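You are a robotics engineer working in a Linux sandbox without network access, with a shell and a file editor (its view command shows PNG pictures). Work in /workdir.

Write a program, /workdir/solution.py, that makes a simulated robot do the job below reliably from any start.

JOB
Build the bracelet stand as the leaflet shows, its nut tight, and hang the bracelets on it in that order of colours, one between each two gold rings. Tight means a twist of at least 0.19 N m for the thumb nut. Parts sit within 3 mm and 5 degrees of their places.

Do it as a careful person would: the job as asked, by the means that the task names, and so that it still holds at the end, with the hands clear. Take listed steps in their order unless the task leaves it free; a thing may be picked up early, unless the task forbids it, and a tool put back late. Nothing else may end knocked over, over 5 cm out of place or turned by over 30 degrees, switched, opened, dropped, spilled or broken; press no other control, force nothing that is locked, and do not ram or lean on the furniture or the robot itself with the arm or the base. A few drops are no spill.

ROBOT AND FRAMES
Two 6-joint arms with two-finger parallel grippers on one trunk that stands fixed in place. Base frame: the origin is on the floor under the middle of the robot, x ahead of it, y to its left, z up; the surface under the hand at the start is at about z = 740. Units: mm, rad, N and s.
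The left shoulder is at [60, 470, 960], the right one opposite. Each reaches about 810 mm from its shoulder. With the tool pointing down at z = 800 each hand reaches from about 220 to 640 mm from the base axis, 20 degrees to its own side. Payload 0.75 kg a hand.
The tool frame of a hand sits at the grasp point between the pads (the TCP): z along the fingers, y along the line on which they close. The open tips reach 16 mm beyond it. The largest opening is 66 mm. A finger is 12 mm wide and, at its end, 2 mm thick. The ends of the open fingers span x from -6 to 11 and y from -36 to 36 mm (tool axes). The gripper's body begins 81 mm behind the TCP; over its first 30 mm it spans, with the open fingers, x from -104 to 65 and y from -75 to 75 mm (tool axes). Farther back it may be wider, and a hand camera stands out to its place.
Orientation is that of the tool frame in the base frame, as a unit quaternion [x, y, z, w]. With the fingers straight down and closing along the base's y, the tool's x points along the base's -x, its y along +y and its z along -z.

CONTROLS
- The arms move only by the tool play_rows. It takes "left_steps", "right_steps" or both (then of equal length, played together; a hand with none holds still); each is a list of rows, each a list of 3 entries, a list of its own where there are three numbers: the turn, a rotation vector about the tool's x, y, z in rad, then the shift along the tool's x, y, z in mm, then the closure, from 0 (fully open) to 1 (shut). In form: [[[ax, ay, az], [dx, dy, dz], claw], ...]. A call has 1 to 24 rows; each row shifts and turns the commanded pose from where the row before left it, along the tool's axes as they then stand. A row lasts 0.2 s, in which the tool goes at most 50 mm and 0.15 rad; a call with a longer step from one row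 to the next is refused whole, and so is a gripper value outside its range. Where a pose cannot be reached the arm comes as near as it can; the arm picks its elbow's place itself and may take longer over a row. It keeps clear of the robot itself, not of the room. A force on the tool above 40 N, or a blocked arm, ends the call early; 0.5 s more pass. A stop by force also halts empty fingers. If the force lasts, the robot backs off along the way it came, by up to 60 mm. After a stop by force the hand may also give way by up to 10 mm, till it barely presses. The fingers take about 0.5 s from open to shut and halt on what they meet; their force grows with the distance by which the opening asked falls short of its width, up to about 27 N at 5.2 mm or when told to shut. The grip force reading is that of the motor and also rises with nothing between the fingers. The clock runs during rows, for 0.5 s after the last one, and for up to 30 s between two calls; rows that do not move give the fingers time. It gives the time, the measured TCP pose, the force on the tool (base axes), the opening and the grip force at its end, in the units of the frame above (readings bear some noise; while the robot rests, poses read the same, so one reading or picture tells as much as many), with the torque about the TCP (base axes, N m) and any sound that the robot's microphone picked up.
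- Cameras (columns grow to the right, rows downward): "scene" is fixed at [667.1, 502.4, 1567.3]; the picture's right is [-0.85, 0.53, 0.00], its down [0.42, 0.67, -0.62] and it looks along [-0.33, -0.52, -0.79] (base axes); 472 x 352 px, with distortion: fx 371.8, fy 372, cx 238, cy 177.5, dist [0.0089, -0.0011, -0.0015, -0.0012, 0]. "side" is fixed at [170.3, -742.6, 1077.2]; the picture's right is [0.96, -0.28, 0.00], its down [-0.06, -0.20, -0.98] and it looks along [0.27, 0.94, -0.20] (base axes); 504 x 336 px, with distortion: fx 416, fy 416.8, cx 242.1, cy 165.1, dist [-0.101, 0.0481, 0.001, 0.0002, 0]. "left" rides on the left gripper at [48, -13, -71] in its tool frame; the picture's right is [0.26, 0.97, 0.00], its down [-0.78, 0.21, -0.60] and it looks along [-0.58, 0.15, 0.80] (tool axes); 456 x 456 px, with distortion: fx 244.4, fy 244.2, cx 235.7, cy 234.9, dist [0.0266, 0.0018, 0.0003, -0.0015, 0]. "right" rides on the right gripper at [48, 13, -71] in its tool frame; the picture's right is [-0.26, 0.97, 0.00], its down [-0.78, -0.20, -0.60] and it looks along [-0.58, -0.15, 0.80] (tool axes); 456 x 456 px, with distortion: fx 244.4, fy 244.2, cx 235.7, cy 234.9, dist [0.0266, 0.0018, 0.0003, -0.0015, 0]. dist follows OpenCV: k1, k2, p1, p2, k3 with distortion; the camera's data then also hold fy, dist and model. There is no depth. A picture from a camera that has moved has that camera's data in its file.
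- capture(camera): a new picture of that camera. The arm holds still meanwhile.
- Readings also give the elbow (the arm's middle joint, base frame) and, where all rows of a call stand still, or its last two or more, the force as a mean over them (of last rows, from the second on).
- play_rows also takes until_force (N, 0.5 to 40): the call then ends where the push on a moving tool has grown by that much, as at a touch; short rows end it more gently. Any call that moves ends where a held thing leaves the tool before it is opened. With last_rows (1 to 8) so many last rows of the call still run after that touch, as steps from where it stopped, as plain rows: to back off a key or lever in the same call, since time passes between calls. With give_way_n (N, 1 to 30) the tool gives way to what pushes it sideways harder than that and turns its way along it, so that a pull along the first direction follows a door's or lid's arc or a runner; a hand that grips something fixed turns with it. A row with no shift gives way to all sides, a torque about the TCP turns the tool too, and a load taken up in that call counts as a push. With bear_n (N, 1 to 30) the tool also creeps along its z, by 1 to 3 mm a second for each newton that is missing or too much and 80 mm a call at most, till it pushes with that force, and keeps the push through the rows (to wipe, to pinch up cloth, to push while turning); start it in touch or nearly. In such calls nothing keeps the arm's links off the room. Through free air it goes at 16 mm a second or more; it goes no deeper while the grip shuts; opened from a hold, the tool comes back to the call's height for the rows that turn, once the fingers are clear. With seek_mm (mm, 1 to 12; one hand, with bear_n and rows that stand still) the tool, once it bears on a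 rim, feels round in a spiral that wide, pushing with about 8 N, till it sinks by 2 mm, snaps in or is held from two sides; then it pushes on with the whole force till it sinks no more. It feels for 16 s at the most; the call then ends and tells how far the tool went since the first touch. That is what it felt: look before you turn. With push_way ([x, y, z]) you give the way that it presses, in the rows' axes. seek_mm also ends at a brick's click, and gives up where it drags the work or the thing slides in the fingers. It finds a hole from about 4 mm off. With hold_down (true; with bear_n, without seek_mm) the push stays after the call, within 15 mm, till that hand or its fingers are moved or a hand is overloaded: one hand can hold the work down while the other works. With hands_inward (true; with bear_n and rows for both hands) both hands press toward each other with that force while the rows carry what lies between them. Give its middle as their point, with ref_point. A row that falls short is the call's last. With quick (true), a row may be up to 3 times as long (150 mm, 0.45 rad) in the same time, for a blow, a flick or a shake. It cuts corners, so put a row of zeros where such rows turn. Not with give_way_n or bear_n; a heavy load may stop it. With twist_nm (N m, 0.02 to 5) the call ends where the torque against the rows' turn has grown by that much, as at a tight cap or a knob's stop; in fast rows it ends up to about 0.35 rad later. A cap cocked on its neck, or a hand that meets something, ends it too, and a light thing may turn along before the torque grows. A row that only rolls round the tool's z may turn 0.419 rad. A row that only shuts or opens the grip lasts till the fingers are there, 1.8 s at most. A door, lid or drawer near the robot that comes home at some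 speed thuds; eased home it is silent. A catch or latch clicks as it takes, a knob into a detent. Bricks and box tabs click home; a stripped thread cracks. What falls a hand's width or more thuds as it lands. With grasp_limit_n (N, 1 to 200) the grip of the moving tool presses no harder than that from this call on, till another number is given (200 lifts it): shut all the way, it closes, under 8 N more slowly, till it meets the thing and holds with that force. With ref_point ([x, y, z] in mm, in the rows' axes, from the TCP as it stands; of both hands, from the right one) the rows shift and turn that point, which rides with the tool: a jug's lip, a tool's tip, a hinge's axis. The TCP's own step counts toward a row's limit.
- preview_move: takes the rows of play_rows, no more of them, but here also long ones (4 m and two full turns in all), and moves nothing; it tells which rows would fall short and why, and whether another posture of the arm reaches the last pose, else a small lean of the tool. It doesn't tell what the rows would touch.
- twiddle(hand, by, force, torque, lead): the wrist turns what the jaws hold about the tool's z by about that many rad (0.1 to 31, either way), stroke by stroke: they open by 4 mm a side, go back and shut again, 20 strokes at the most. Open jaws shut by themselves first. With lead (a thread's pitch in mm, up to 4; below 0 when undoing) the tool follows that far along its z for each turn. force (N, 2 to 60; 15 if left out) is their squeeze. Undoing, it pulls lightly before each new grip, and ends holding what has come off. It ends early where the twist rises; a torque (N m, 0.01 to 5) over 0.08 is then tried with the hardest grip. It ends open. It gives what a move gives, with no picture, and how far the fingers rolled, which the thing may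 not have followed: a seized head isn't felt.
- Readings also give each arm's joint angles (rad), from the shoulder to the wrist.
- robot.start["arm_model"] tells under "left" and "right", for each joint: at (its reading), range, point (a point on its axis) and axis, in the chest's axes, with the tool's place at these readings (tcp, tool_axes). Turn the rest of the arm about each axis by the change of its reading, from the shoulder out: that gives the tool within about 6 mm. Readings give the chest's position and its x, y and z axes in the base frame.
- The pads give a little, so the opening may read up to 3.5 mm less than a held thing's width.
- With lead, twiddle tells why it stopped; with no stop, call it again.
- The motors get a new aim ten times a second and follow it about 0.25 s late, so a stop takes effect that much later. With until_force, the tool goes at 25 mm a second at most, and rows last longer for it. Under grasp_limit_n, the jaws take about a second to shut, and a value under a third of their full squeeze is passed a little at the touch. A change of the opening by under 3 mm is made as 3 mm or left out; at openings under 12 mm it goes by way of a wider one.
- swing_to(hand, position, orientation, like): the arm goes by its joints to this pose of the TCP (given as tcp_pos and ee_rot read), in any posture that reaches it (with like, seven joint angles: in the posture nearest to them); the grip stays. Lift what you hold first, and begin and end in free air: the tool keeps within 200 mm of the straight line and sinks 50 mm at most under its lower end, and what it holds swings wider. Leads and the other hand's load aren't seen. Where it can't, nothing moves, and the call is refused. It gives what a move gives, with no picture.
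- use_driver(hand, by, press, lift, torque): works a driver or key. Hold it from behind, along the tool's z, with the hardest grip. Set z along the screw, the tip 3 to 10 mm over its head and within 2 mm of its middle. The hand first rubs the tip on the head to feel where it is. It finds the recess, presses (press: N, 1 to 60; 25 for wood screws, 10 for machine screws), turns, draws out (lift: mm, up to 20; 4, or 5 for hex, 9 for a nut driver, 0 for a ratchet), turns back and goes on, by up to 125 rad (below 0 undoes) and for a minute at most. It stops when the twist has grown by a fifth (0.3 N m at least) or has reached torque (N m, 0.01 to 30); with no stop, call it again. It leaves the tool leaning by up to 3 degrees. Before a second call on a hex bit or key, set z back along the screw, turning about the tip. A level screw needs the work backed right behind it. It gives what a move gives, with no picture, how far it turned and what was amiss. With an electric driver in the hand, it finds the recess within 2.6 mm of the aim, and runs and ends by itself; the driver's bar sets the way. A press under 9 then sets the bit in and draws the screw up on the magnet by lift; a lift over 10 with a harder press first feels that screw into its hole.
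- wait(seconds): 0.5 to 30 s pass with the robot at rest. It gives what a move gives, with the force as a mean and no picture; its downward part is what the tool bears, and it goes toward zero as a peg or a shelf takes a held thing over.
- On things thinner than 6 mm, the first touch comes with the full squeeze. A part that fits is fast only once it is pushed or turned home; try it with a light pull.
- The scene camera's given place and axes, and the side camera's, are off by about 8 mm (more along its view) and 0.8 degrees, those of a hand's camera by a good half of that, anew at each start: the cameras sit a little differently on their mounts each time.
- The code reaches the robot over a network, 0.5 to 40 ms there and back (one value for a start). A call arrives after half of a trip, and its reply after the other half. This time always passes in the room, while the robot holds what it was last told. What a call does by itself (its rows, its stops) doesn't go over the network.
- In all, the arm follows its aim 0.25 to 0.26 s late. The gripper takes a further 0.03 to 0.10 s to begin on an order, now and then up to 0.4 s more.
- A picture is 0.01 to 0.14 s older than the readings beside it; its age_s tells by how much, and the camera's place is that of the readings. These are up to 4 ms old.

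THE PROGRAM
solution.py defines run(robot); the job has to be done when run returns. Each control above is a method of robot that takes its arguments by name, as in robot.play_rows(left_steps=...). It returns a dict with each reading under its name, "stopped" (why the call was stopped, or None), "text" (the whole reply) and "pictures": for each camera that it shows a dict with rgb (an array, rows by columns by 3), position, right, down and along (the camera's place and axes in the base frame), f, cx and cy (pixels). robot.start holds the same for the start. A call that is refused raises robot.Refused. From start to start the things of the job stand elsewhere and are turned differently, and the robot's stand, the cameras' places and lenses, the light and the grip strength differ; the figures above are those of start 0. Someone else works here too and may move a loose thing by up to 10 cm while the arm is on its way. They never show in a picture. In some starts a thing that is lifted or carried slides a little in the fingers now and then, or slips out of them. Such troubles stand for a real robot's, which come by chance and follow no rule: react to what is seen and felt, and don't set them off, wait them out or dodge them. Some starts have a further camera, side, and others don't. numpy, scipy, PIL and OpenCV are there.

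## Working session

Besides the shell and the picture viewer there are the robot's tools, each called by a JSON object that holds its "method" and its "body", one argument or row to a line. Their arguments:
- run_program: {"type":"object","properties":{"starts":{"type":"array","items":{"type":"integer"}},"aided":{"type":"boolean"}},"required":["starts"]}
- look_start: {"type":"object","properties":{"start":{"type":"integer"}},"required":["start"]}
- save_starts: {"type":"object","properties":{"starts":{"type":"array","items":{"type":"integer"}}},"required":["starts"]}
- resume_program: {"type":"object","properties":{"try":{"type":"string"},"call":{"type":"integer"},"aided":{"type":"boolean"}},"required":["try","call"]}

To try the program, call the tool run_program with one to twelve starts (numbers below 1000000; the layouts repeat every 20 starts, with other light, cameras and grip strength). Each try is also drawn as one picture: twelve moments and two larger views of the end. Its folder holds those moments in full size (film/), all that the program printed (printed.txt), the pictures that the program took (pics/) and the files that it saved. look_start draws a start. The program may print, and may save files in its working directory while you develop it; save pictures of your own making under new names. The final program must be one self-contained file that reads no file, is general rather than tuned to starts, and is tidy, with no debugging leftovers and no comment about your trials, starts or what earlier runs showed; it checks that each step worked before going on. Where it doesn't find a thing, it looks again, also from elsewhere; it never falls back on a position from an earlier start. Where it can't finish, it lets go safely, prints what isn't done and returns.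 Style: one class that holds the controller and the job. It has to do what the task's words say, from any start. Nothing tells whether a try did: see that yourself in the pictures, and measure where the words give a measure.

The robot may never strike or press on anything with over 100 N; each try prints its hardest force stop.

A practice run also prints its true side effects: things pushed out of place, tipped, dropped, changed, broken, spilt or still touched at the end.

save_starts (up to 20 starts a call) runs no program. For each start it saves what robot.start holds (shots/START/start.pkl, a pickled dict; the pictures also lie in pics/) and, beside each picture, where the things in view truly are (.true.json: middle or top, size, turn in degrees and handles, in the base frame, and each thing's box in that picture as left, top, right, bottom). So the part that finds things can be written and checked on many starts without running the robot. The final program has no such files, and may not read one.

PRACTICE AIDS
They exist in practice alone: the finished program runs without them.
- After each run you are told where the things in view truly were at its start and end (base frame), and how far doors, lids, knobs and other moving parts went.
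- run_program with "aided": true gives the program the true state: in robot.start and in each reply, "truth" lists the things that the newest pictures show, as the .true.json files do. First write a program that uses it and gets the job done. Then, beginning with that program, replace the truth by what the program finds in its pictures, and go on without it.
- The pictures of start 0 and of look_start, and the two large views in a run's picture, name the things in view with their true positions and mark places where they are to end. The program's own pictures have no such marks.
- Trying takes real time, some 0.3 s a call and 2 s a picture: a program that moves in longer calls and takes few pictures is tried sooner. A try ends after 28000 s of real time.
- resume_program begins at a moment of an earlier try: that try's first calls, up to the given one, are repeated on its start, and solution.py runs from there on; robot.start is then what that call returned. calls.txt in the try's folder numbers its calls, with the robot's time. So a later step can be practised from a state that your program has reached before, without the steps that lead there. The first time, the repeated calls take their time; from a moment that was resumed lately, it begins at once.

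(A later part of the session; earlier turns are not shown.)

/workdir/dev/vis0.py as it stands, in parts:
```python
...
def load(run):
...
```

```bash
cd /workdir && sed -n 1400,1830p solution.py
```

```text
        sweeps = (100, [0]), (200, [0, -10, 10]), (100, [-20, 20, -30, 30, -50, 50])
        for camera, (reach, yaws) in product(('scene',) + HANDS, sweeps):
            steps = range(-reach, reach + 1, spacing)
            guesses = [(near @ pose((x, y, 0)) @ spun(yaw), doubt)
                       for x, y, yaw in product(steps, steps, yaws)]
            if self.discover([self.capture(camera)], name, self.parent.get(name), guesses, 0.55):
                return
            self.clear_off()
        raise RuntimeError(f'the {name} is nowhere to be seen')

    def shown(self, picture, points):
        """The pixels of those points on the board that nothing known hides in a picture."""
        camera, points = self.where(picture['camera']), apply(self.where('board'), points)
        seen = apply(inverse(camera), points)
        covered = hidden(camera[:3, 3], points, self.screen(None, picture['camera']))
        return project(picture, seen[in_view(picture, seen) & ~covered])

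    def gold_spots(self, picture):
        """The places on and round the board where a picture shows gold that is nothing known."""
        x, y = np.mgrid[-200:220:3., -420:420:3.]
        z = np.interp(board_edge(x, y), (0, 25), (13, 1))
        camera = self.where(picture['camera'])
        places = apply(self.where('board'), np.stack([x, y, z], -1))
        seen = apply(inverse(camera), places)
        gold = pick(np.float32(goldness(picture)), project(picture, seen)) * in_view(picture, seen)
        some = gold > 0.1
        solids = self.screen(None, picture['camera'], margin=3)
        gold[some] *= ~hidden(camera[:3, 3], places[some], solids)
        gold[abs(board_edge(x, y)) < 7] *= 0.5
        gold = cv2.GaussianBlur(gold, (0, 0), 3.5)
        peaks = np.argwhere((gold == cv2.dilate(gold, np.ones((9, 9)))) & (gold > 0.12))
        return [(x[i, j], y[i, j]) for i, j in sorted(peaks, key=lambda ij: -gold[tuple(ij)])[:4]]

    def spot(self, picture, name):
        """Looks for the sleeve or the nut in a picture. Tells whether it is there."""
        self.shapes.pop(name, None)
        half, yaws = (16, range(0, 90, 18)) if name == 'sleeve' else (11, [0])
        guesses = [guess for x, y in self.gold_spots(picture)
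                   for guess in resting_poses(x, y, half, yaws)]
        found = self.discover([picture], name, 'board', guesses, 0.45)
        if found and self.value[name][2, 2] > np.cos(2 * DEG):
            self.lying.add(name)
        elif found:
            self.lying.discard(name)
        return found

    def scan(self, x, y):
        """Looks down on a place on the board with the nearer hand. Tells whether it can."""
        hand = 'left' if y >= 0 else 'right'
        target = apply(self.where('board'), corners(around(x, 55), around(y, 90), (30, 30))[::2])
        if abs(y) < 120:
            self.park(OTHER[hand])
        if not self.view(hand, target, -15 * SIDE[hand], 70, 260, but=self.shapes):
            return False
        self.look(hand)
        return True

    def keepsake(self, picture, label):
        """A hand camera's picture for later use. Its camera stays behind over the board, under the
        label, and a mask leaves out the fingers and the edges of what is known."""
        camera, unknown = picture['camera'], np.ones(picture['rgb'].shape[:2], np.float32)
        for name in self.shapes:
            at = self.relative(name, camera)[0]
            points = self.visible_contour(picture, name, at)[0]
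            for pixel in np.rint(project(picture, apply(at, points))).astype(int):
                cv2.circle(unknown, pixel, 4, 0, cv2.FILLED)
        for thing, at in self.arm(self.parent[camera])[:2]:
            points = apply(inverse(self.where(camera)) @ at, thing.points[thing.points[:, 2] > -40])
            cv2.fillConvexPoly(unknown, cv2.convexHull(np.int32(project(picture, points))), 0)
        self.add(label, np.eye(4), 0, camera)
        self.attach(label, 'board')
        kept = dict(picture, camera=label, eye=self.value[label], unknown=unknown)
        kept.pop('strength', None)
        return kept

    def look_round(self, target, distance, sights):
        """Pictures of target points on the board along several lines of sight (heading and dip)."""
        hand, pictures = 'left' if target[:, 1].mean() > 0 else 'right', []
        self.park(OTHER[hand])
        for heading, dip in sights:
            if self.view(hand, apply(self.where('board'), target), -heading * SIDE[hand], dip,
                         distance, but=self.shapes):
                self.look(hand)
                pictures.append(self.keepsake(self.picture, f'view {len(pictures)}'))
        self.park(hand)
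        return pictures

    def usual_places(self, name):
        """The poses on the board at which a part is kept or mounted, as far as they are free."""
        mate = self.relative(ONTO[name], 'board')[0]
        if name not in BAYS:
            kept = [pose(ON_BOARD[name])] if name in ON_BOARD else []
            return kept + [mate @ at @ spun(yaw)
                           for at, yaw in product(COURSES[name][2:], range(-30, 46, 15))]
        places = [pose((RACK_X, y, RING_HEIGHT)) for y in SLOTS]
        places += [mate @ pose((0, y * np.sign(BAYS[name]), HANGING)) for y in range(31, 128, 8)]
        taken = [self.relative(other, 'board')[0] for other in BAYS if other in self.shapes]
        return [at for at in places if all(norm((at - other)[:3, 3]) > 14 for other in taken)]

    def colouring(self, picture, name, at):
        """How well a picture's colours suit a missing part at a pose on the board, from 0 to 1."""
        thing = SHAPES[name]
        pixels = self.shown(picture, apply(at, thing.beads if name in BAYS else thing.points * 0.9))
        return pick(likeness(picture, name), pixels[None]).mean() if len(pixels) else 0

    def plausible(self, pictures, name, at):
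        """Whether a missing part at a pose on the board rests on something and has its colour."""
        points = apply(at, SHAPES[name].points)
        solids = gather([(thing, self.relative(other, 'board')[0], 0)
                         for other, thing in self.shapes.items()])
        afloat = min(gap(points, solids), points[:, 2].min() - TABLE)
        if afloat > 5.5 or afloat < -5.5 and name not in BAYS:
            return False
        colourings = (self.colouring(picture, name, at) for picture in pictures)
        return name in ('post', 'bar') or max(colourings) > 0.3

    def candidates(self, pictures, name, place, scatter):
        """The plausible poses of a missing part round a place on the board, the best first."""
        poses = hunt(name, pictures, place, scatter, self.random) if pictures else []
        return [at for at in poses if self.plausible(pictures, name, at)]

    def glimpse(self, name, place):
        """The likeliest pose of a missing part round a place on the board, from afar, or None."""
        area = corners(around(place[0], 85), around(place[1], 100), (20, 20))
        pictures = self.look_round(area, 320, ((10, 75), (80, 55), (-5, 45)))
        poses = self.candidates(pictures, name, place, 65)
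        doubt = spread(2, 160 / SHAPES[name].size)
        guesses = [(at, doubt) for at in poses + self.usual_places(name)]
        if not self.discover(pictures, name, 'board', guesses, 0.42):
            return poses[0] if poses else None
        self.shapes.pop(name)
        return self.value[name]

    def confirm(self, name, at):
        """Looks closely whether a part is near a pose on the board, and which way round."""
        thing = SHAPES[name]
        box = apply(at, corners(*zip(thing.points.min(0), thing.points.max(0))))
        pictures = self.look_round(box, 115 + 0.7 * thing.size, ((10, 65), (70, 45), (25, 25)))
        poses = [at] + self.candidates(pictures, name, box[:, :2].mean(0), 18)[:1]
        guesses = [(some @ turned, spread(2, 160 / thing.size))
                   for some in poses for turned in lookalikes(thing)]
        return self.discover(pictures, name, 'board', guesses, 0.44 if name in GOLDEN else 0.48)

    def search(self, name):
        """Looks for a missing part, first round its last place, then all over the board."""
        self.shapes.pop(name, None)
        last = self.relative(name, 'board')[0][:2, 3] if name in self.value else np.zeros(2)
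        if name in self.lying and self.scan(*last) and self.spot(self.picture, name):
            return
        self.lying.discard(name)
        for place in [last] + sorted(SURVEY, key=lambda xy: norm(xy - last)):
            at = self.glimpse(name, np.array(place))
            if at is not None and self.confirm(name, at):
                return
        raise RuntimeError(f'the {name} is nowhere to be seen')

    def refit(self, name):
        """Searches the latest picture widely for how a part has slid or rolled in the fingers."""
        lever = adjoint(inverse(self.value[name]) @ pose(PINCH))
        doubt, twist = self.leeway(name, 3) + spread(1, 1), lever[:, 3 if name == 'bar' else 4]
        guesses = [(self.value[name] @ motion(twist * angle), doubt)
                   for angle in np.linspace(-0.5, 0.5, 41)]
        return self.discover([self.picture], name, self.parent[name], guesses, 0.45)

    def inspect(self, name):
        """Takes a closer look at how a small part lies."""
        place = self.where(name)[:3, 3]
        hand = 'left' if self.value[name][1, 3] > -40 else 'right'
        self.park(OTHER[hand])
        if self.view(hand, place + corners(14, 14, (8, 8)), -30 * SIDE[hand], 55, 150, but=(name,)):
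            self.look(hand)
            if not self.spot(self.picture, name):
                self.search(name)

    def slot_colour(self, y):
        """The colour of the bracelet in a slot, as the latest picture shows it, or None."""
        ring = circle(RING_RADIUS, 1, 0, 60)
        pixels = self.shown(self.picture, ring[ring[:, 2] > 5] + (RACK_X, y, RING_HEIGHT))
        if len(pixels) < 12:
            return None
        return np.median(pick(self.picture['rgb'], pixels[None])[0], axis=0)

    def survey(self, _):
        """Finds the board and everything on it, and gets to know the arms on the way."""
        for hand in HANDS:
            self.find_fingers(dict(self.robot.start['pictures'][hand], camera=hand + ' camera'))
        self.find_base('board', self.site)
        self.site = self.where('board')
        for name, place in ON_BOARD.items():
            self.add(name, pose(place), spread((1, 1, 0.2), (0.3, 0.3, 1)), 'board', SHAPES[name])
        for name, y in zip(BAYS, SLOTS):
            self.add(name, pose((RACK_X, y, RING_HEIGHT)), RACKED, 'board', SHAPES[name])
        for hand in HANDS:
            self.park(hand)
            self.look(hand)
        for name in BAYS:
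            self.shapes.pop(name)
        colours = {y: [] for y in SLOTS}
        for count, place in enumerate(SURVEY + SECOND_SURVEY):
            missing = [name for name in GOLDEN if name not in self.shapes]
            if count >= 4 and not missing and all(colours.values()):
                break
            if self.scan(*place):
                for name in missing:
                    self.spot(self.picture, name)
                for y, seen in colours.items():
                    seen += [colour for colour in [self.slot_colour(y)] if colour is not None]
        self.site = self.where('board')
        if not all(colours.values()):
            raise RuntimeError('the bracelets cannot all be seen')
        hues = np.array([hue(np.median(colours[y], axis=0)) for y in SLOTS])
        misfit = hue_gap(hues[:, None], list(HUES.values()))
        for y, index in zip(SLOTS, linear_sum_assignment(misfit ** 2)[1]):
            name = list(HUES)[index]
            self.add(name, pose((RACK_X, y, RING_HEIGHT)), RACKED, 'board', SHAPES[name])

    # ------------------------------------------------------------ choosing how to hold

    def merit(self, hand, tools, opening, solids):
        """Rates tool poses by the room and the reach that they leave. Below 5 it gets tight."""
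        postures = [joint_angles(hand, tool) for tool in tools]
        if any(q is None for q in postures) or abs(np.diff(postures, axis=0)).max(initial=0) > 3:
            return -np.inf
        worst = 16.
        for tool, q in zip(tools, postures):
            worst = min(worst, 606 - stretch(hand, tool), 2 + 80 * spare_angle(q),
                        *self.gaps(hand, q, solids, opening) * (2.2, 2.2, 1, 1))
            if worst < -2:
                return -np.inf
        slant = np.arccos(-tools[0][2, 2]) / DEG
        awkward = abs(slant - 55) / 15 + abs(postures[0][3:] - EASY_WRIST).sum() / 3
        return worst + 2 * min(worst - 5, 0) - awkward

    def best_turn(self, hand, name, tool, width):
        """How a part held with the tool so is best turned on its course: the merit and the turn."""
        base, solids = self.where(ONTO[name]), self.obstacles(hand, but=(name,), postures=())
        if name in BAYS and abs(tool[1, 2]) > 0.5:
            return -np.inf, None

        def rate(turned):
            tools = [base @ at @ turned @ tool for at in COURSES[name]]
            return self.merit(hand, tools + [behind(tools[-1], 45)], width + 10, solids)

        return max(((rate(turned), turned) for turned in SYMMETRIES[name]), key=itemgetter(0))

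    def best_taking(self, name, at, prospects, lift=45, postures=(), leans=(0,)):
        """The best way to take a part that is at a pose: its merit, the hand and the hold.

        The prospects give each hand's and hold's merit for what comes after. The other arm counts
        only in the postures given. If the tool leans sideways, the part turns as the fingers shut.
        After several mishaps, chance has a say, so that other holds get their turn."""
        best = (-np.inf, None, None)
        for (hand, after), angle in product(prospects.items(), leans):
            solids = self.obstacles(hand, but=(name,), postures=postures)
            lean = pose(PINCH, turn(angle * DEG, 0, 0)) @ pose(-PINCH)
            for (way, prospect), symmetry in product(zip(HOLDS[name], after), SYMMETRIES[name]):
                cost = way.cost + abs(angle) / 4 + 4 * len(self.troubles[1:]) * self.random.random()
                if max(prospect, 16 - DETOUR) - cost > best[0]:
                    tool = at @ symmetry @ way.tool @ lean
                    tools = [tool, behind(tool, 26), behind(tool, 55), raised(tool, lift)]
                    merit = self.merit(hand, tools, way.opening, solids)
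                    merit = max(min(merit, prospect) + merit / 10, merit - DETOUR) - cost
                    if merit > best[0] and self.merit(hand, [tool], way.width, solids) > -np.inf:
                        best = merit, hand, SimpleNamespace(tool=inverse(at) @ tool, lean=lean,
                                                            width=way.width, opening=way.opening)
        return best

    def prospects(self, name, hands=HANDS):
        """For each hand, how well each hold suits a part's course."""
        return {hand: [self.best_turn(hand, name, way.tool, way.width)[0] for way in HOLDS[name]]
                for hand in hands}

    # ------------------------------------------------------------ taking and placing

    def tool_for(self, name, at):
        """The tool pose that brings a held part to a pose."""
        return at @ inverse(self.value[name])

    def offset(self, name, at):
        """How far a part's origin is from that of a pose on its course."""
        return self.relative(name, ONTO[name])[0][:3, 3] - at[:3, 3]

    def progress(self, name):
        """The number of the next pose on a part's course, once it is on its mate; else 0."""
        course = COURSES[name][:-1] if name in BAYS else COURSES[name]
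        mouth = 2 if name in BAYS else MOUTHS[name][0]
        aside = 12 if name in BAYS else 4 if self.parent[name] in HANDS else 8
        along = unit(course[1][:3, 3] - course[0][:3, 3])
        beyond = self.offset(name, course[mouth])
        if beyond @ along < 2 or norm(np.cross(beyond, along)) > aside:
            return 0
        return sum(self.offset(name, at) @ along > 0 for at in course[:-1])

    def watch(self, name, slack=0.5, hands=HANDS):
        """Looks at a part with each hand. If they can see its place, it has to be there."""
        seen = [self.look(hand, name, slack=slack)[name] for hand in hands]
        if False in seen and True not in seen:
            raise lost(name)

    def close_in(self, hand, name, goal, within=1.5):
        """Corrects by sight till the tool is at the pose that the function goal gives."""
        for _ in range(3):
            self.look(hand, name)
            if norm(between(self.where(hand), goal())[:3]) < within:
                return
            self.move(hand, goal(), step=3)

    def take(self, hand, name, way):
        """Brings the fingers round a part, shuts them and checks that they hold it."""
        def ready(distance=0):
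            return behind(self.where(name) @ way.tool, distance)

        self.set_opening(hand, way.opening)
        self.travel(hand, ready(55))
        for distance in (26, 0):
            self.watch(name, 3 if distance else 1, [hand])
            solids = self.obstacles(hand, but=(name,))
            if self.merit(hand, [ready(), ready(26)], way.opening, solids) < -25:
                raise RuntimeError(f'there is no room to take the {name}')
            self.move(hand, ready(distance + 24), ready(distance), step=8 if distance else 5)
        self.close_in(hand, name, ready)
        self.set_opening(hand, 0)
        if not way.width - 5 < self.width(hand) < way.width + 2:
            raise RuntimeError(f'the fingers missed the {name}')
        self.shake_up(hand)
        self.touching[hand] = True
        self.attach(name, hand)
        self.value[name] = way.lean @ self.value[name]
        self.loosen(name, spread(1, 160 / SHAPES[name].size))
        self.look(hand, name)

    def release(self, hand, name, onto):
        self.attach(name, onto)
        self.set_opening(hand, self.width(hand) + 20)
        self.shake_up(hand)
        self.loosen(name, spread(1, 120 / SHAPES[name].size))

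    def withdraw(self, hand):
        """Draws a hand back along its fingers, as far as the joints allow."""
        goals = [behind(self.where(hand), distance) for distance in (45, 35, 25, 15)]
        within = (goal for goal in goals if joint_angles(hand, goal) is not None)
        self.move(hand, next(within, goals[-1]), step=8)

    def pick_up(self, name):
        """Takes a part from where it lies. In a tight spot the hand lifts less, or also leans."""
        at = self.relative(name, 'board')[0]
        if name in GOLDEN and at[2, 3] < 12 and at[2, 2] > 0.7:
            self.inspect(name)
        prospects, options = self.prospects(name), []
        for lift, leans in ((45, [0]), (12, [0]), (12, [10, -10, 20, -20])):
            lift = 0.1 if self.progress(name) else lift
            best = self.best_taking(name, self.where(name), prospects, lift, leans=leans)
            options.append((*best, lift))
            if best[0] > -DETOUR:
                break
        merit, hand, way, lift = max(options, key=itemgetter(0))
        if merit == -np.inf:
            raise RuntimeError(f'the {name} lies where no hand can take it')
        self.park(OTHER[hand])
        self.take(hand, name, way)
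        self.move(hand, raised(self.where(hand), lift), step=5)
        self.look(hand, name, slack=3)

    def hand_over(self, name):
        """Passes a part to the other hand, holding it out so that it can be taken well."""
        giver, taker = self.parent[name], OTHER[self.parent[name]]
        side, prospects, offers = SIDE[giver], self.prospects(name, [taker]), []
        place = self.site[0, 3] - 65, 45 * side, self.site[2, 3] + 288
        for roll, yaw, pitch in product((0, 90, -90, 45, -45, 160), (90, 45), (65, 90, 35)):
            tool = pose(place, tool_axes(-yaw * side, pitch, roll * side))
            q = joint_angles(giver, tool)
            if q is not None and spare_angle(q) > 0.1:
                merit = self.best_taking(name, tool @ self.value[name], prospects, 0, [q])[0]
                offers.append((merit, tool))
                if merit > 4:
                    break
        self.park(taker)
        self.travel(giver, max(offers, key=itemgetter(0))[1])
        self.look(giver, name, slack=3)
        merit, _, way = self.best_taking(name, self.where(name), prospects, 0, [self.joints(giver)])
        if way is None:
            raise RuntimeError(f'the {name} cannot be handed over')
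        self.take(taker, name, way)
        self.set_opening(giver, self.width(giver) + 20)
        self.withdraw(giver)
        self.park(giver)
        self.look(taker, name, slack=3)

    def free_places(self, name, solids):
        """Random poses in which a part can rest on the board, well clear of the solids."""
        board, points = self.where('board'), SHAPES[name].points
        for x, y, yaw in self.random.uniform(-1, 1, (6000, 3)) * (120, 270, 180):
            at = pose((x, y, 0)) @ spun(yaw) @ self.random.choice(SYMMETRIES[name])
            at = board @ raised(at, -apply(at, points)[:, 2].min())
            if gap(apply(raised(at, 17), points), solids) > 16:
                yield at

    def put_down(self, name):
        """Lays a part where it can be taken again in a way that suits its course. Tells whether
        there is such a place."""
        hand, prospects, board = self.parent[name], self.prospects(name), self.where('board')
        solids, options = self.obstacles(hand, but=(name,), postures=()), []
        for at in self.free_places(name, solids):
            tool = self.tool_for(name, raised(at, 2.5))
            tools = [tool, raised(tool, 30), behind(tool, 45)]
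            if self.merit(hand, tools, self.width(hand) + 20, solids) > 2:
                options.append((self.best_taking(name, at, prospects)[0], inverse(board) @ at))
                if options[-1][0] > 7 - len(options) / 8 or len(options) > 150:
                    break
        if not options:
            return False
        rest = max(options, key=itemgetter(0))[1]
        self.travel(hand, self.tool_for(name, board @ raised(rest, 30)))
        for height in (8, 0):
            self.look(hand, name)
            goal = self.tool_for(name, self.where('board') @ raised(rest, height))
            self.move(hand, goal, step=4, free=height > 0)
        self.release(hand, name, 'board')
        self.withdraw(hand)
        self.look(hand, name, slack=3)
        return True

    def fetch(self, name):
        """Gets a part into a hand that can bring it to its place.

        Gives that hand, and a function that tells the tool's pose for a pose on the course."""
        for least in (0, -4, -8, -8):
            if self.parent[name] not in HANDS:
                self.pick_up(name)
            hand = self.parent[name]
            if self.progress(name):
```

```bash
cd /workdir && sed -n 1830,2300p solution.py
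```

```text
            if self.progress(name):
                now = self.relative(name, ONTO[name])[0]
                angles = [norm(between(spin, now)[3:]) for spin in SYMMETRIES[name]]
                merit, turned = 1, SYMMETRIES[name][np.argmin(angles)]
            else:
                tool = inverse(self.value[name])
                merit, turned = self.best_turn(hand, name, tool, self.width(hand))
            if merit > least:
                return hand, lambda at: self.tool_for(name, self.where(ONTO[name]) @ at @ turned)
            if name not in GOLDEN or not self.put_down(name):
                self.hand_over(name)
        raise RuntimeError(f'no hand can bring the {name} to its place')

    # ------------------------------------------------------------ the steps

    def insert(self, hand, name, tool, mouth):
        """Feels a held part into its mate with light, circling touches. At the mouth they meet."""
        def above(height, aside=(0, 0)):
            return tool(pose((*aside, height)) @ mouth)

        for attempt in range(10):
            for _ in range(4):
                self.move(hand, above(8), step=4, free=not self.touching[hand])
                self.watch(name)
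                self.move(hand, above(3.5), step=3)
                self.watch(name)
                if norm(self.offset(name, mouth)[:2]) < 1.3:
                    break
            aside = self.random.normal(size=2) * 0.1 * attempt
            spiral = [above(2.5 - 0.4 * k, aside + 0.12 * k * turn(0, 0, 0.9 * k)[0, :2])
                      for k in range(17)]
            self.trace(hand, spiral + [above(-5, aside)], free=False)
            self.watch(name)
            if self.offset(name, mouth)[2] < -2.2:
                return
        raise RuntimeError(f'the {name} does not go in')

    def observe(self, hand, name, tools):
        """Has the free hand watch from the side where a part meets its mate, clear of the poses
        through which the working hand will go."""
        _, target, widest, dip, distance = MOUTHS[name]
        heading = SIDE[hand] * np.clip(90 + SIDE[hand] * yaw_of(tools[0], 2), 20, widest)
        if not self.view(OTHER[hand], apply(self.where(ONTO[name]), target), heading, dip, distance,
                         but=(name, 'post', 'bar'), others=tools):
            self.park(OTHER[hand])

    def bring(self, name):
        """Fetches a part and starts it onto its mate, while the free hand watches from the side.

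        Gives the hand, and the function for the tool's poses."""
        hand, tool = self.fetch(name)
        course, mouth = COURSES[name], MOUTHS[name][0]
        started = self.progress(name)
        if not started:
            self.travel(hand, tool(course[0]))
            self.look(hand, name, slack=3)
        self.observe(hand, name, [tool(at) for at in course[mouth:] + course[:mouth]])
        self.watch(name, slack=3)
        if not started:
            for at in course[1:mouth]:
                self.move(hand, tool(at), step=5)
                self.watch(name)
            self.insert(hand, name, tool, course[mouth])
        return hand, tool

    def lower(self, name):
        """Takes a part down its course to its seat, and lets it go there."""
        hand, tool = self.bring(name)
        seat = COURSES[name][-1]
        for at in COURSES[name][self.progress(name):-1]:
            self.move(hand, tool(at), step=5, free=False)
            self.watch(name)
        for push in (1, 2, 3, 3):
            self.move(hand, tool(raised(seat, -push)), step=4, free=False)
            self.watch(name)
            if self.offset(name, seat)[2] < 2:
                break
        self.release(hand, name, ONTO[name])
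        self.watch(name)
        self.withdraw(hand)
        self.watch(name)

    def seated(self, name):
        return self.parent[name] not in HANDS and norm(self.offset(name, COURSES[name][-1])) < 3.5

    def mount(self, name):
        """Puts the post into the foot, or the sleeve or the bar onto the post."""
        if not self.seated(name):
            self.lower(name)
        if not self.seated(name):
            raise lost(name)
        self.settle(name)

    def settle(self, name):
        """From now on a part is known to be in its seat, but for the play of the joints."""
        rest = COURSES[name][-1]
        self.add(name, rest, POST_PLAY if name == 'post' else spread(0.4, 1), ONTO[name])
        if name == 'post':
            self.seats = {'post': (rest, POST_PLAY)}
        if name == 'bar':
            lever = adjoint(inverse(rest))
            self.seats = {'bar': (self.seats['post'][0] @ rest, lever @ POST_PLAY @ lever.T),
                          'post': (inverse(rest), spread((0.5, 0.5, 0.1), (0.1, 0.1, 2)))}
            self.attach('sleeve', 'foot')
            self.add('bar', *self.seats['bar'], 'foot')
            self.add('post', *self.seats['post'], 'bar')

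    def start_nut(self, name):
        """Sets the nut on its stud and gives it a first turn."""
        hand, tool = self.bring(name)
        tools = [tool(pose((0, 0, 32.5)) @ spun(-70 * share)) for share in self.eased(9)]
        self.trace(hand, tools, free=False)
        self.watch(name)
        self.release(hand, name, 'bar')
        self.withdraw(hand)
        self.watch(name)
        if not self.progress(name):
            raise lost(name)

    def nut_tool(self, yaw, pitch):
        """The tool pose with the fingertips a little past the middle of the nut on its stud."""
        return pose(self.where('nut')[:3, 3]) @ pinching((0, 0, 4), yaw, pitch) @ pose((0, 0, 5.5))

    def attend_nut(self):
        """Puts the hand that can turn farthest round the nut, and has the other watch.

        Gives that hand, the first and the last yaw of its clockwise stroke, and its pitch."""
        strokes = []
        for hand, pitch in product(HANDS, (50, 56, 62)):
            solids, first = self.obstacles(hand, but=('nut', 'post'), postures=()), None
            for yaw in range(130, -131, -5):
                tools = [self.nut_tool(yaw + 5, pitch), self.nut_tool(yaw, pitch)]
                if self.merit(hand, tools, 44, solids) < 3:
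                    first = None
                else:
                    first = yaw + 5 if first is None else first
                    strokes.append((hand, first, yaw, pitch))
        if not strokes:
            raise RuntimeError('no hand can get at the nut')
        hand, first, last, pitch = max(strokes, key=lambda s: min(s[1] - s[2], 115) - s[3] / 2)
        tools = [self.nut_tool(first + (last - first) * share, pitch)
                 for share in (0.5, 0, 0.25, 0.75, 1)]
        self.observe(hand, 'nut', tools)
        self.set_opening(hand, 44)
        self.travel(hand, behind(tools[0], 40))
        for distance in (20, 0):
            self.watch('nut')
            self.move(hand, behind(self.nut_tool((first + last) / 2, pitch), distance), step=6)
        return hand, first, last, pitch

    def swing(self, hand, yaw, pitch, step=7.5, **options):
        """Turns a hand about the nut, by up to step degrees to a row."""
        along = self.where(hand)[:3, 2]
        now = np.array([np.arctan2(along[1], along[0]), np.arccos(-along[2])]) / DEG
        way = (yaw, pitch) - now
        tools = [self.nut_tool(*now + way * share) for share in self.eased(norm(way) / step)]
        self.trace(hand, tools, **options)

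    def grip_nut(self, hand, yaw, pitch):
        """Swings the open fingers round the nut to a yaw, and shuts them."""
        height = max(self.value['nut'][2, 3] - 0.2, NUT_SEAT)
        self.add('nut', pose((0, 0, height)), spread((0.6, 0.6, 0.3), 1), 'bar')
        self.swing(hand, yaw, pitch)
        self.look(OTHER[hand], 'nut', slack=0.5)
        self.close_in(hand, 'nut', lambda: self.nut_tool(yaw, pitch))
        self.set_opening(hand, 0)
        if self.width(hand) < 15:
            raise lost('nut')

    def let_nut_go(self, hand):
        self.set_opening(hand, 44)
        self.shake_up(hand)

    def stroke(self, hand, first, last, pitch):
        """Grips the nut, turns it and lets it go. Tells whether it withstood a tight twist."""
        self.grip_nut(hand, first, pitch)
        try:
            self.swing(hand, last, pitch, (first - last) / 15, free=False, twist_nm=TIGHT)
        except RuntimeError as stop:
            if 'torque grew' not in str(stop) and 'left the tool' not in str(stop):
                raise
        reached = 'torque grew' in str(self.reading['stopped'])
        self.let_nut_go(hand)
        return reached

    def tighten(self, name):
        """Runs the nut down in long strokes, then turns it in short, slow ones till it has twice
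        withstood the twist that is asked for, or the fingers can do no more."""
        if self.parent[name] in HANDS or not self.progress(name):
            self.start_nut(name)
        self.attach(name, 'bar')
        hand, first, last, pitch = self.attend_nut()
        middle, slow, withstood = (first + last) / 2, 0, 0
        for _ in range(3000 // (first - last) + 18):
            down = self.value[name][2, 3] < NUT_SEAT + 0.6
            yaws = np.clip((first, last), middle - 30, middle + 30) if down else (first, last)
            reached = self.stroke(hand, *yaws, pitch)
            withstood += reached and self.value[name][2, 3] < NUT_SEAT + 1
            slow += down
            if withstood == 2 or slow == 18:
                break
        else:
            raise RuntimeError('the nut does not go down')
        if not withstood:
            print(f'Not done: the fingers slip on the nut before its twist reads {TIGHT} N m.')
        self.straighten(hand, middle, pitch)

    def askew(self):
        """How far the stand leans or is twisted within the play of its joints, as the share of the
        tolerance that this takes up at the outer bays."""
        bays = [(0, y, 0) for y in BAYS.values()]
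        shifts = apply(self.value['bar'], bays) - apply(self.seats['bar'][0], bays)
        return norm(shifts, axis=1).max() / TOLERANCE[0]

    def straighten(self, hand, yaw, pitch):
        """Sets the stand upright and square by its nut, round which the open fingers are."""
        for _ in range(3):
            self.watch('nut')
            if self.askew() < 0.6:
                break
            self.grip_nut(hand, yaw, pitch)
            for _ in range(3):
                self.watch('nut')
                if self.askew() > 0.35:
                    upright = self.where('foot') @ self.seats['bar'][0]
                    self.move(hand, upright @ self.relative(hand, 'bar')[0], step=2, free=False)
            self.let_nut_go(hand)
        self.withdraw(hand)

    def misplaced(self, name):
        """How far a bracelet is off the middle of its bay, or off square, in tolerances."""
        skew = np.arccos(min(abs(self.relative(name, 'bar')[0][1, 1]), 1)) / DEG
        return max(np.divide((norm(self.offset(name, COURSES[name][-1])), skew), TOLERANCE))

    def thread(self, name):
        """Leads a bracelet along the bar to its bay, and lets it down there."""
        hand, tool = self.fetch(name)
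        course = COURSES[name]
        started = self.progress(name)
        if not started:
            self.travel(hand, tool(course[0]))
        low = raised(course[-1], 1.5)
        for at in course[max(started, 1):-1] + [low]:
            self.look(hand, name, slack=2)
            self.move(hand, tool(at), step=5)
        self.close_in(hand, name, lambda: tool(low), within=1)
        self.release(hand, name, 'bar')
        self.withdraw(hand)
        seen = self.look(hand, name, slack=3)[name]
        if not seen:
            raise lost(name)
        if norm(self.offset(name, course[-1])) > 8:
            raise RuntimeError(f'the {name} bracelet does not hang in its bay')

    def hang(self, name):
        """Hangs a bracelet in its bay, and takes it again if it is not in the middle of it."""
        for _ in range(3):
            self.thread(name)
            if self.misplaced(name) < 0.75:
                return

    def faults(self):
        """Looks the finished stand over from both sides. Gives the parts that are out of place."""
        target = apply(self.where('bar'), corners(10, 110, 30))
        for hand in HANDS:
            self.view(hand, target, -45 * SIDE[hand], 25, 260, but=self.shapes)
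        looks = [self.look(hand, *BAYS, slack=2) for hand in HANDS]
        for name in BAYS:
            if all(found[name] is False for found in looks):
                raise lost(name)
        errors = {**{name: self.misplaced(name) for name in BAYS}, 'bar': self.askew()}
        return [name for name, error in errors.items() if error > 0.9]

    def check(self, _):
        """Puts right what has shifted on the finished stand."""
        faults = self.faults()
        for _ in range(2):
            for name in faults:
                if name in BAYS:
                    self.thread(name)
                else:
                    hand, first, last, pitch = self.attend_nut()
                    self.straighten(hand, (first + last) / 2, pitch)
            faults = faults and self.faults()
        if faults:
            print(f'Not done: these are not quite in their places: {", ".join(faults)}.')

    # ------------------------------------------------------------ seeing it through

    def clear_off(self):
        """Opens the empty hands, draws them back from whatever is near, and parks them."""
        empty = [hand for hand in HANDS if not self.held(hand)]
        for hand in empty:
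            self.set_opening(hand, max(self.opening[hand], self.width(hand) + 20))
            if self.room(hand, self.joints(hand), self.obstacles(hand)) < 15:
                with suppress(RuntimeError):
                    self.withdraw(hand)
        for hand in empty:
            with suppress(RuntimeError):
                self.park(hand)

    def recover(self, missing):
        """Takes stock after a mishap: of what the hands hold, and of the missing thing, if any.

        A part that gives trouble again while on its mate is let go there, to be taken afresh."""
        self.clear_off()
        for hand in HANDS:
            for name in self.held(hand):
                self.look(hand, name, slack=3)
                self.refit(name)
                if len(self.troubles) > 1 and self.progress(name):
                    self.let_go()
                    missing = name
        if missing in ('board', 'foot'):
            self.find_base(missing, self.value[missing])
        elif missing and self.parent[missing] not in HANDS:
            self.search(missing)

    def persist(self, step, name):
        """Tries a step till it has worked, with a new look at things after each mishap."""
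        self.troubles = []
        while len(self.troubles) < 8:
            try:
                if self.troubles:
                    self.recover(getattr(self.troubles[-1], 'missing', None))
                for part in self.done + [name]:
                    if part in COURSES and part not in self.shapes:
                        self.search(part)
                step(name)
                return
            except Exception as trouble:
                self.troubles.append(trouble)
        raise RuntimeError(self.troubles[-1])

    def let_go(self):
        """Empties the hands without dropping anything, and takes them clear."""
        for hand in HANDS:
            for name in self.held(hand):
                with suppress(RuntimeError):
                    if self.progress(name):
                        self.release(hand, name, ONTO[name])
                    else:
                        self.clear_off()
                        self.put_down(name)
        with suppress(RuntimeError):
            self.clear_off()

    def work(self):
        """Does the job in the leaflet's order."""
        steps = [(self.survey, 'board', 'finding the parts'),
                 (self.mount, 'post', 'putting the post into the foot'),
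                 (self.mount, 'sleeve', 'sliding the sleeve down the post'),
                 (self.mount, 'bar', 'setting the bar on the post'),
                 (self.tighten, 'nut', 'screwing the nut tight'),
                 *[(self.hang, name, f'hanging the {name} bracelet') for name in BAYS],
                 (self.check, 'foot', 'looking the stand over')]
        try:
            for step, name, _ in steps[len(self.done):]:
                self.persist(step, name)
                self.done.append(name)
        except RuntimeError as trouble:
            left = ', '.join(words for _, _, words in steps[len(self.done):])
            print(f'Stopped: {trouble}. Not done: {left}.')
        self.let_go()


def run(robot):
    StandBuilder(robot).work()
```

```bash
cd /workdir && ls shots | head -30; python - <<'E'
import json,glob,os
for d in sorted(glob.glob('shots/*'),key=lambda s:int(os.path.basename(s))):
    things={}
    for f in glob.glob(d+'/**/*.true.json',recursive=True):
        j=json.load(open(f))
        for t in (j if isinstance(j,list) else j.get('things',[])):
            things[t['name']]=t
    if d.endswith('/0'): print(list(things)); print(next(iter(things.values())))
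    out=[]
    for n,t in things.items():
        if any(k in n for k in ('sleeve','nut','board','collar')):
            out.append((n[:14],[round(v) for v in (t.get('middle') or t.get('top'))]))
    print(d,out)
E
```

```text
0
1
10
11
12
13
14
15
16
17
18
19
2
3
4
5
6
7
8
9
['square post', 'square sleeve', 'velvet bar', 'bead bracelet', 'thumb nut', 'bracelet board', 'marble foot', 'bracelet stand leaflet']
{'name': 'square post', 'centre': [538.0, -175.0, 846.0], 'size': [18.0, 18.0, 185.0], 'yaw': -90.0, 'tilt': 0, 'foot_top_z': [754.0, 939.0], 'box': [9, 264, 49, 296]}Traceback (most recent call last):
  File "<stdin>", line 12, in <module>
TypeError: 'NoneType' object is not iterable
```

```bash
cd /workdir && python - <<'E'
import json,glob,os
for d in sorted(glob.glob('shots/*'),key=lambda s:int(os.path.basename(s))):
    things={}
    for f in glob.glob(d+'/**/*.true.json',recursive=True):
        j=json.load(open(f))
        for t in (j if isinstance(j,list) else j.get('things',[])):
            things[t['name']]=t
    B=things['bracelet board']['centre']
    print(d,B,[(n,[round(a-b) for a,b in zip(things[n]['centre'],B)]) for n in ('square sleeve','thumb nut','bracelet stand leaflet') if n in things])
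E
```

```text
shots/0 [435.0, 35.0, 761.0] [('square sleeve', [26, 289, -1]), ('thumb nut', [100, 225, -1]), ('bracelet stand leaflet', [279, -55, 112])]
shots/1 [535.0, 35.0, 761.0] [('square sleeve', [-165, 7, -13]), ('thumb nut', [96, 210, -1])]
shots/2 [435.0, 35.0, 761.0] [('square sleeve', [-45, 301, -5]), ('thumb nut', [115, 214, -1]), ('bracelet stand leaflet', [286, -68, 112])]
shots/3 [435.0, 35.0, 761.0] [('square sleeve', [86, 277, -1]), ('thumb nut', [100, 225, -1]), ('bracelet stand leaflet', [277, -83, 112])]
shots/4 [435.0, 35.0, 761.0] [('square sleeve', [165, 294, -13]), ('thumb nut', [92, 206, -1]), ('bracelet stand leaflet', [298, -27, 112])]
shots/5 [535.0, 35.0, 761.0] [('square sleeve', [29, 321, -13]), ('thumb nut', [100, 225, -1])]
shots/6 [435.0, 85.0, 761.0] [('square sleeve', [151, -116, -6]), ('thumb nut', [100, 225, -1]), ('bracelet stand leaflet', [284, 12, 112])]
shots/7 [485.0, 85.0, 761.0] [('square sleeve', [149, 226, -5]), ('thumb nut', [93, 245, -1]), ('bracelet stand leaflet', [289, 55, 112])]
shots/8 [435.0, 35.0, 761.0] [('square sleeve', [141, 308, -7]), ('thumb nut', [100, 225, -1]), ('bracelet stand leaflet', [296, 8, 112])]
shots/9 [485.0, 35.0, 761.0] [('square sleeve', [-22, 103, -1]), ('thumb nut', [87, 232, -1]), ('bracelet stand leaflet', [286, -2, 112])]
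shots/10 [435.0, 35.0, 761.0] [('square sleeve', [88, -165, -1]), ('thumb nut', [108, 209, -1]), ('bracelet stand leaflet', [297, 11, 112])]
shots/11 [435.0, 35.0, 761.0] [('square sleeve', [-8, 289, -1]), ('thumb nut', [111, 225, -1]), ('bracelet stand leaflet', [297, 82, 112])]
shots/12 [435.0, 35.0, 761.0] [('square sleeve', [-131, 188, -1]), ('thumb nut', [85, 228, -1]), ('bracelet stand leaflet', [296, 50, 112])]
shots/13 [435.0, 35.0, 761.0] [('square sleeve', [79, 285, -1]), ('thumb nut', [100, 225, -1])]
shots/14 [435.0, 35.0, 761.0] [('square sleeve', [148, 15, -4]), ('thumb nut', [100, 225, -1])]
shots/15 [435.0, 35.0, 761.0] [('square sleeve', [138, 298, -6]), ('thumb nut', [100, 225, -1]), ('bracelet stand leaflet', [297, 65, 112])]
shots/16 [535.0, 35.0, 761.0] [('square sleeve', [-164, -3, -13]), ('thumb nut', [100, 225, -1])]
shots/17 [435.0, 35.0, 761.0] [('square sleeve', [42, 310, -13]), ('thumb nut', [119, 241, -1])]
shots/18 [435.0, 85.0, 761.0] [('square sleeve', [98, 171, -1]), ('thumb nut', [100, 225, -1]), ('bracelet stand leaflet', [288, 17, 112])]
shots/19 [435.0, 35.0, 761.0] [('square sleeve', [74, 315, -13]), ('thumb nut', [83, 243, -1]), ('bracelet stand leaflet', [293, -82, 112])]
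```

```bash
cd /workdir && sed -i 's/np.mgrid\[-200:220:3., -420:420:3.\]/np.mgrid[-200:200:3., -420:420:3.]/' src/d_find.py && python dev/final.py && grep -n "mgrid" solution.py && du -sh runs/* | sort -h | tail -20; df -h /workdir | tail -1; cat dev/final.py
```

```text
unused {'run', '__init__', '_'}
undefined {'StandBuilder', 'trouble', 'refusal'}
no such attribute set()
unused in survey {'seen'}
2198 lines
1419:        x, y = np.mgrid[-200:200:3., -420:420:3.]
22M	runs/043_start10
22M	runs/043_start3
49M	runs/046_start15
50M	runs/046_start2
60M	runs/039_start48
64M	runs/049_start53
64M	runs/049_start59
66M	runs/049_start58
66M	runs/049_start66
71M	runs/049_start57
75M	runs/049_start55
75M	runs/049_start61
76M	runs/046_start12
77M	runs/049_start56
78M	runs/049_start54
80M	runs/049_start62
82M	runs/046_start7
84M	runs/046_start1
85M	runs/049_start69
89M	runs/049_start52
/dev/vda        252G  3.2G   78G   4% /
"""Builds the tidy solution.py."""
import glob,re,ast
src=''.join(open(f).read() for f in sorted(glob.glob('/workdir/src/[a-y]_*.py')))
lines=[l for l in src.split('\n') if not re.match(r'\s*(self\.(say|mark|note_fit)\(|self\.dbg|fit\.surprise)',l)]
src='\n'.join(lines).rstrip('\n')+'\n\n\ndef run(robot):\n    StandBuilder(robot).work()\n'
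tree=ast.parse(src)
open('/workdir/solution.py','w').write(src)
for k,l in enumerate(src.split('\n')):
    if len(l)>100 or l!=l.rstrip(): print('long',k+1,l)
used={n.id for n in ast.walk(tree) if isinstance(n,ast.Name) and isinstance(n.ctx,ast.Load)}|{n.attr for n in ast.walk(tree) if isinstance(n,ast.Attribute) and isinstance(n.ctx,ast.Load)}
defined={n.name for n in ast.walk(tree) if isinstance(n,ast.FunctionDef)}|{n.id for n in ast.walk(tree) if isinstance(n,ast.Name) and isinstance(n.ctx,ast.Store)}|{a.asname or a.name for n in ast.walk(tree) if isinstance(n,(ast.Import,ast.ImportFrom)) for a in n.names}|{n.attr for n in ast.walk(tree) if isinstance(n,ast.Attribute) and isinstance(n.ctx,ast.Store)}|{n.arg for n in ast.walk(tree) if isinstance(n,ast.arg)}
print('unused',defined-used)
import builtins
print('undefined',{n.id for n in ast.walk(tree) if isinstance(n,ast.Name)}-defined-set(dir(builtins)))
print('no such attribute',{n.attr for n in ast.walk(tree) if isinstance(n,ast.Attribute) and isinstance(n.value,ast.Name) and n.value.id=='self'}-defined)
for f in ast.walk(tree):
    if isinstance(f,ast.FunctionDef):
        loads={n.id for n in ast.walk(f) if isinstance(n,ast.Name) and isinstance(n.ctx,ast.Load)}
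        left={n.id for n in ast.walk(f) if isinstance(n,ast.Name)}|{a.arg for a in f.args.args}
        if left-loads-{'_','self'}: print('unused in',f.name,left-loads-{'_','self'})
print(len(src.split('\n')),'lines')
```

```bash
cd /workdir && rm -rf runs/039_* runs/043_* runs/046_* && find runs -path '*049_*' \( -name 'p[0-9]*.pkl' -o -name 'o*.jpg' \) -delete; du -sh runs; cp solution.py /workdir/v/final_054.py; rm -rf src_054; cp -r src src_054
```

```text
341M	runs
```

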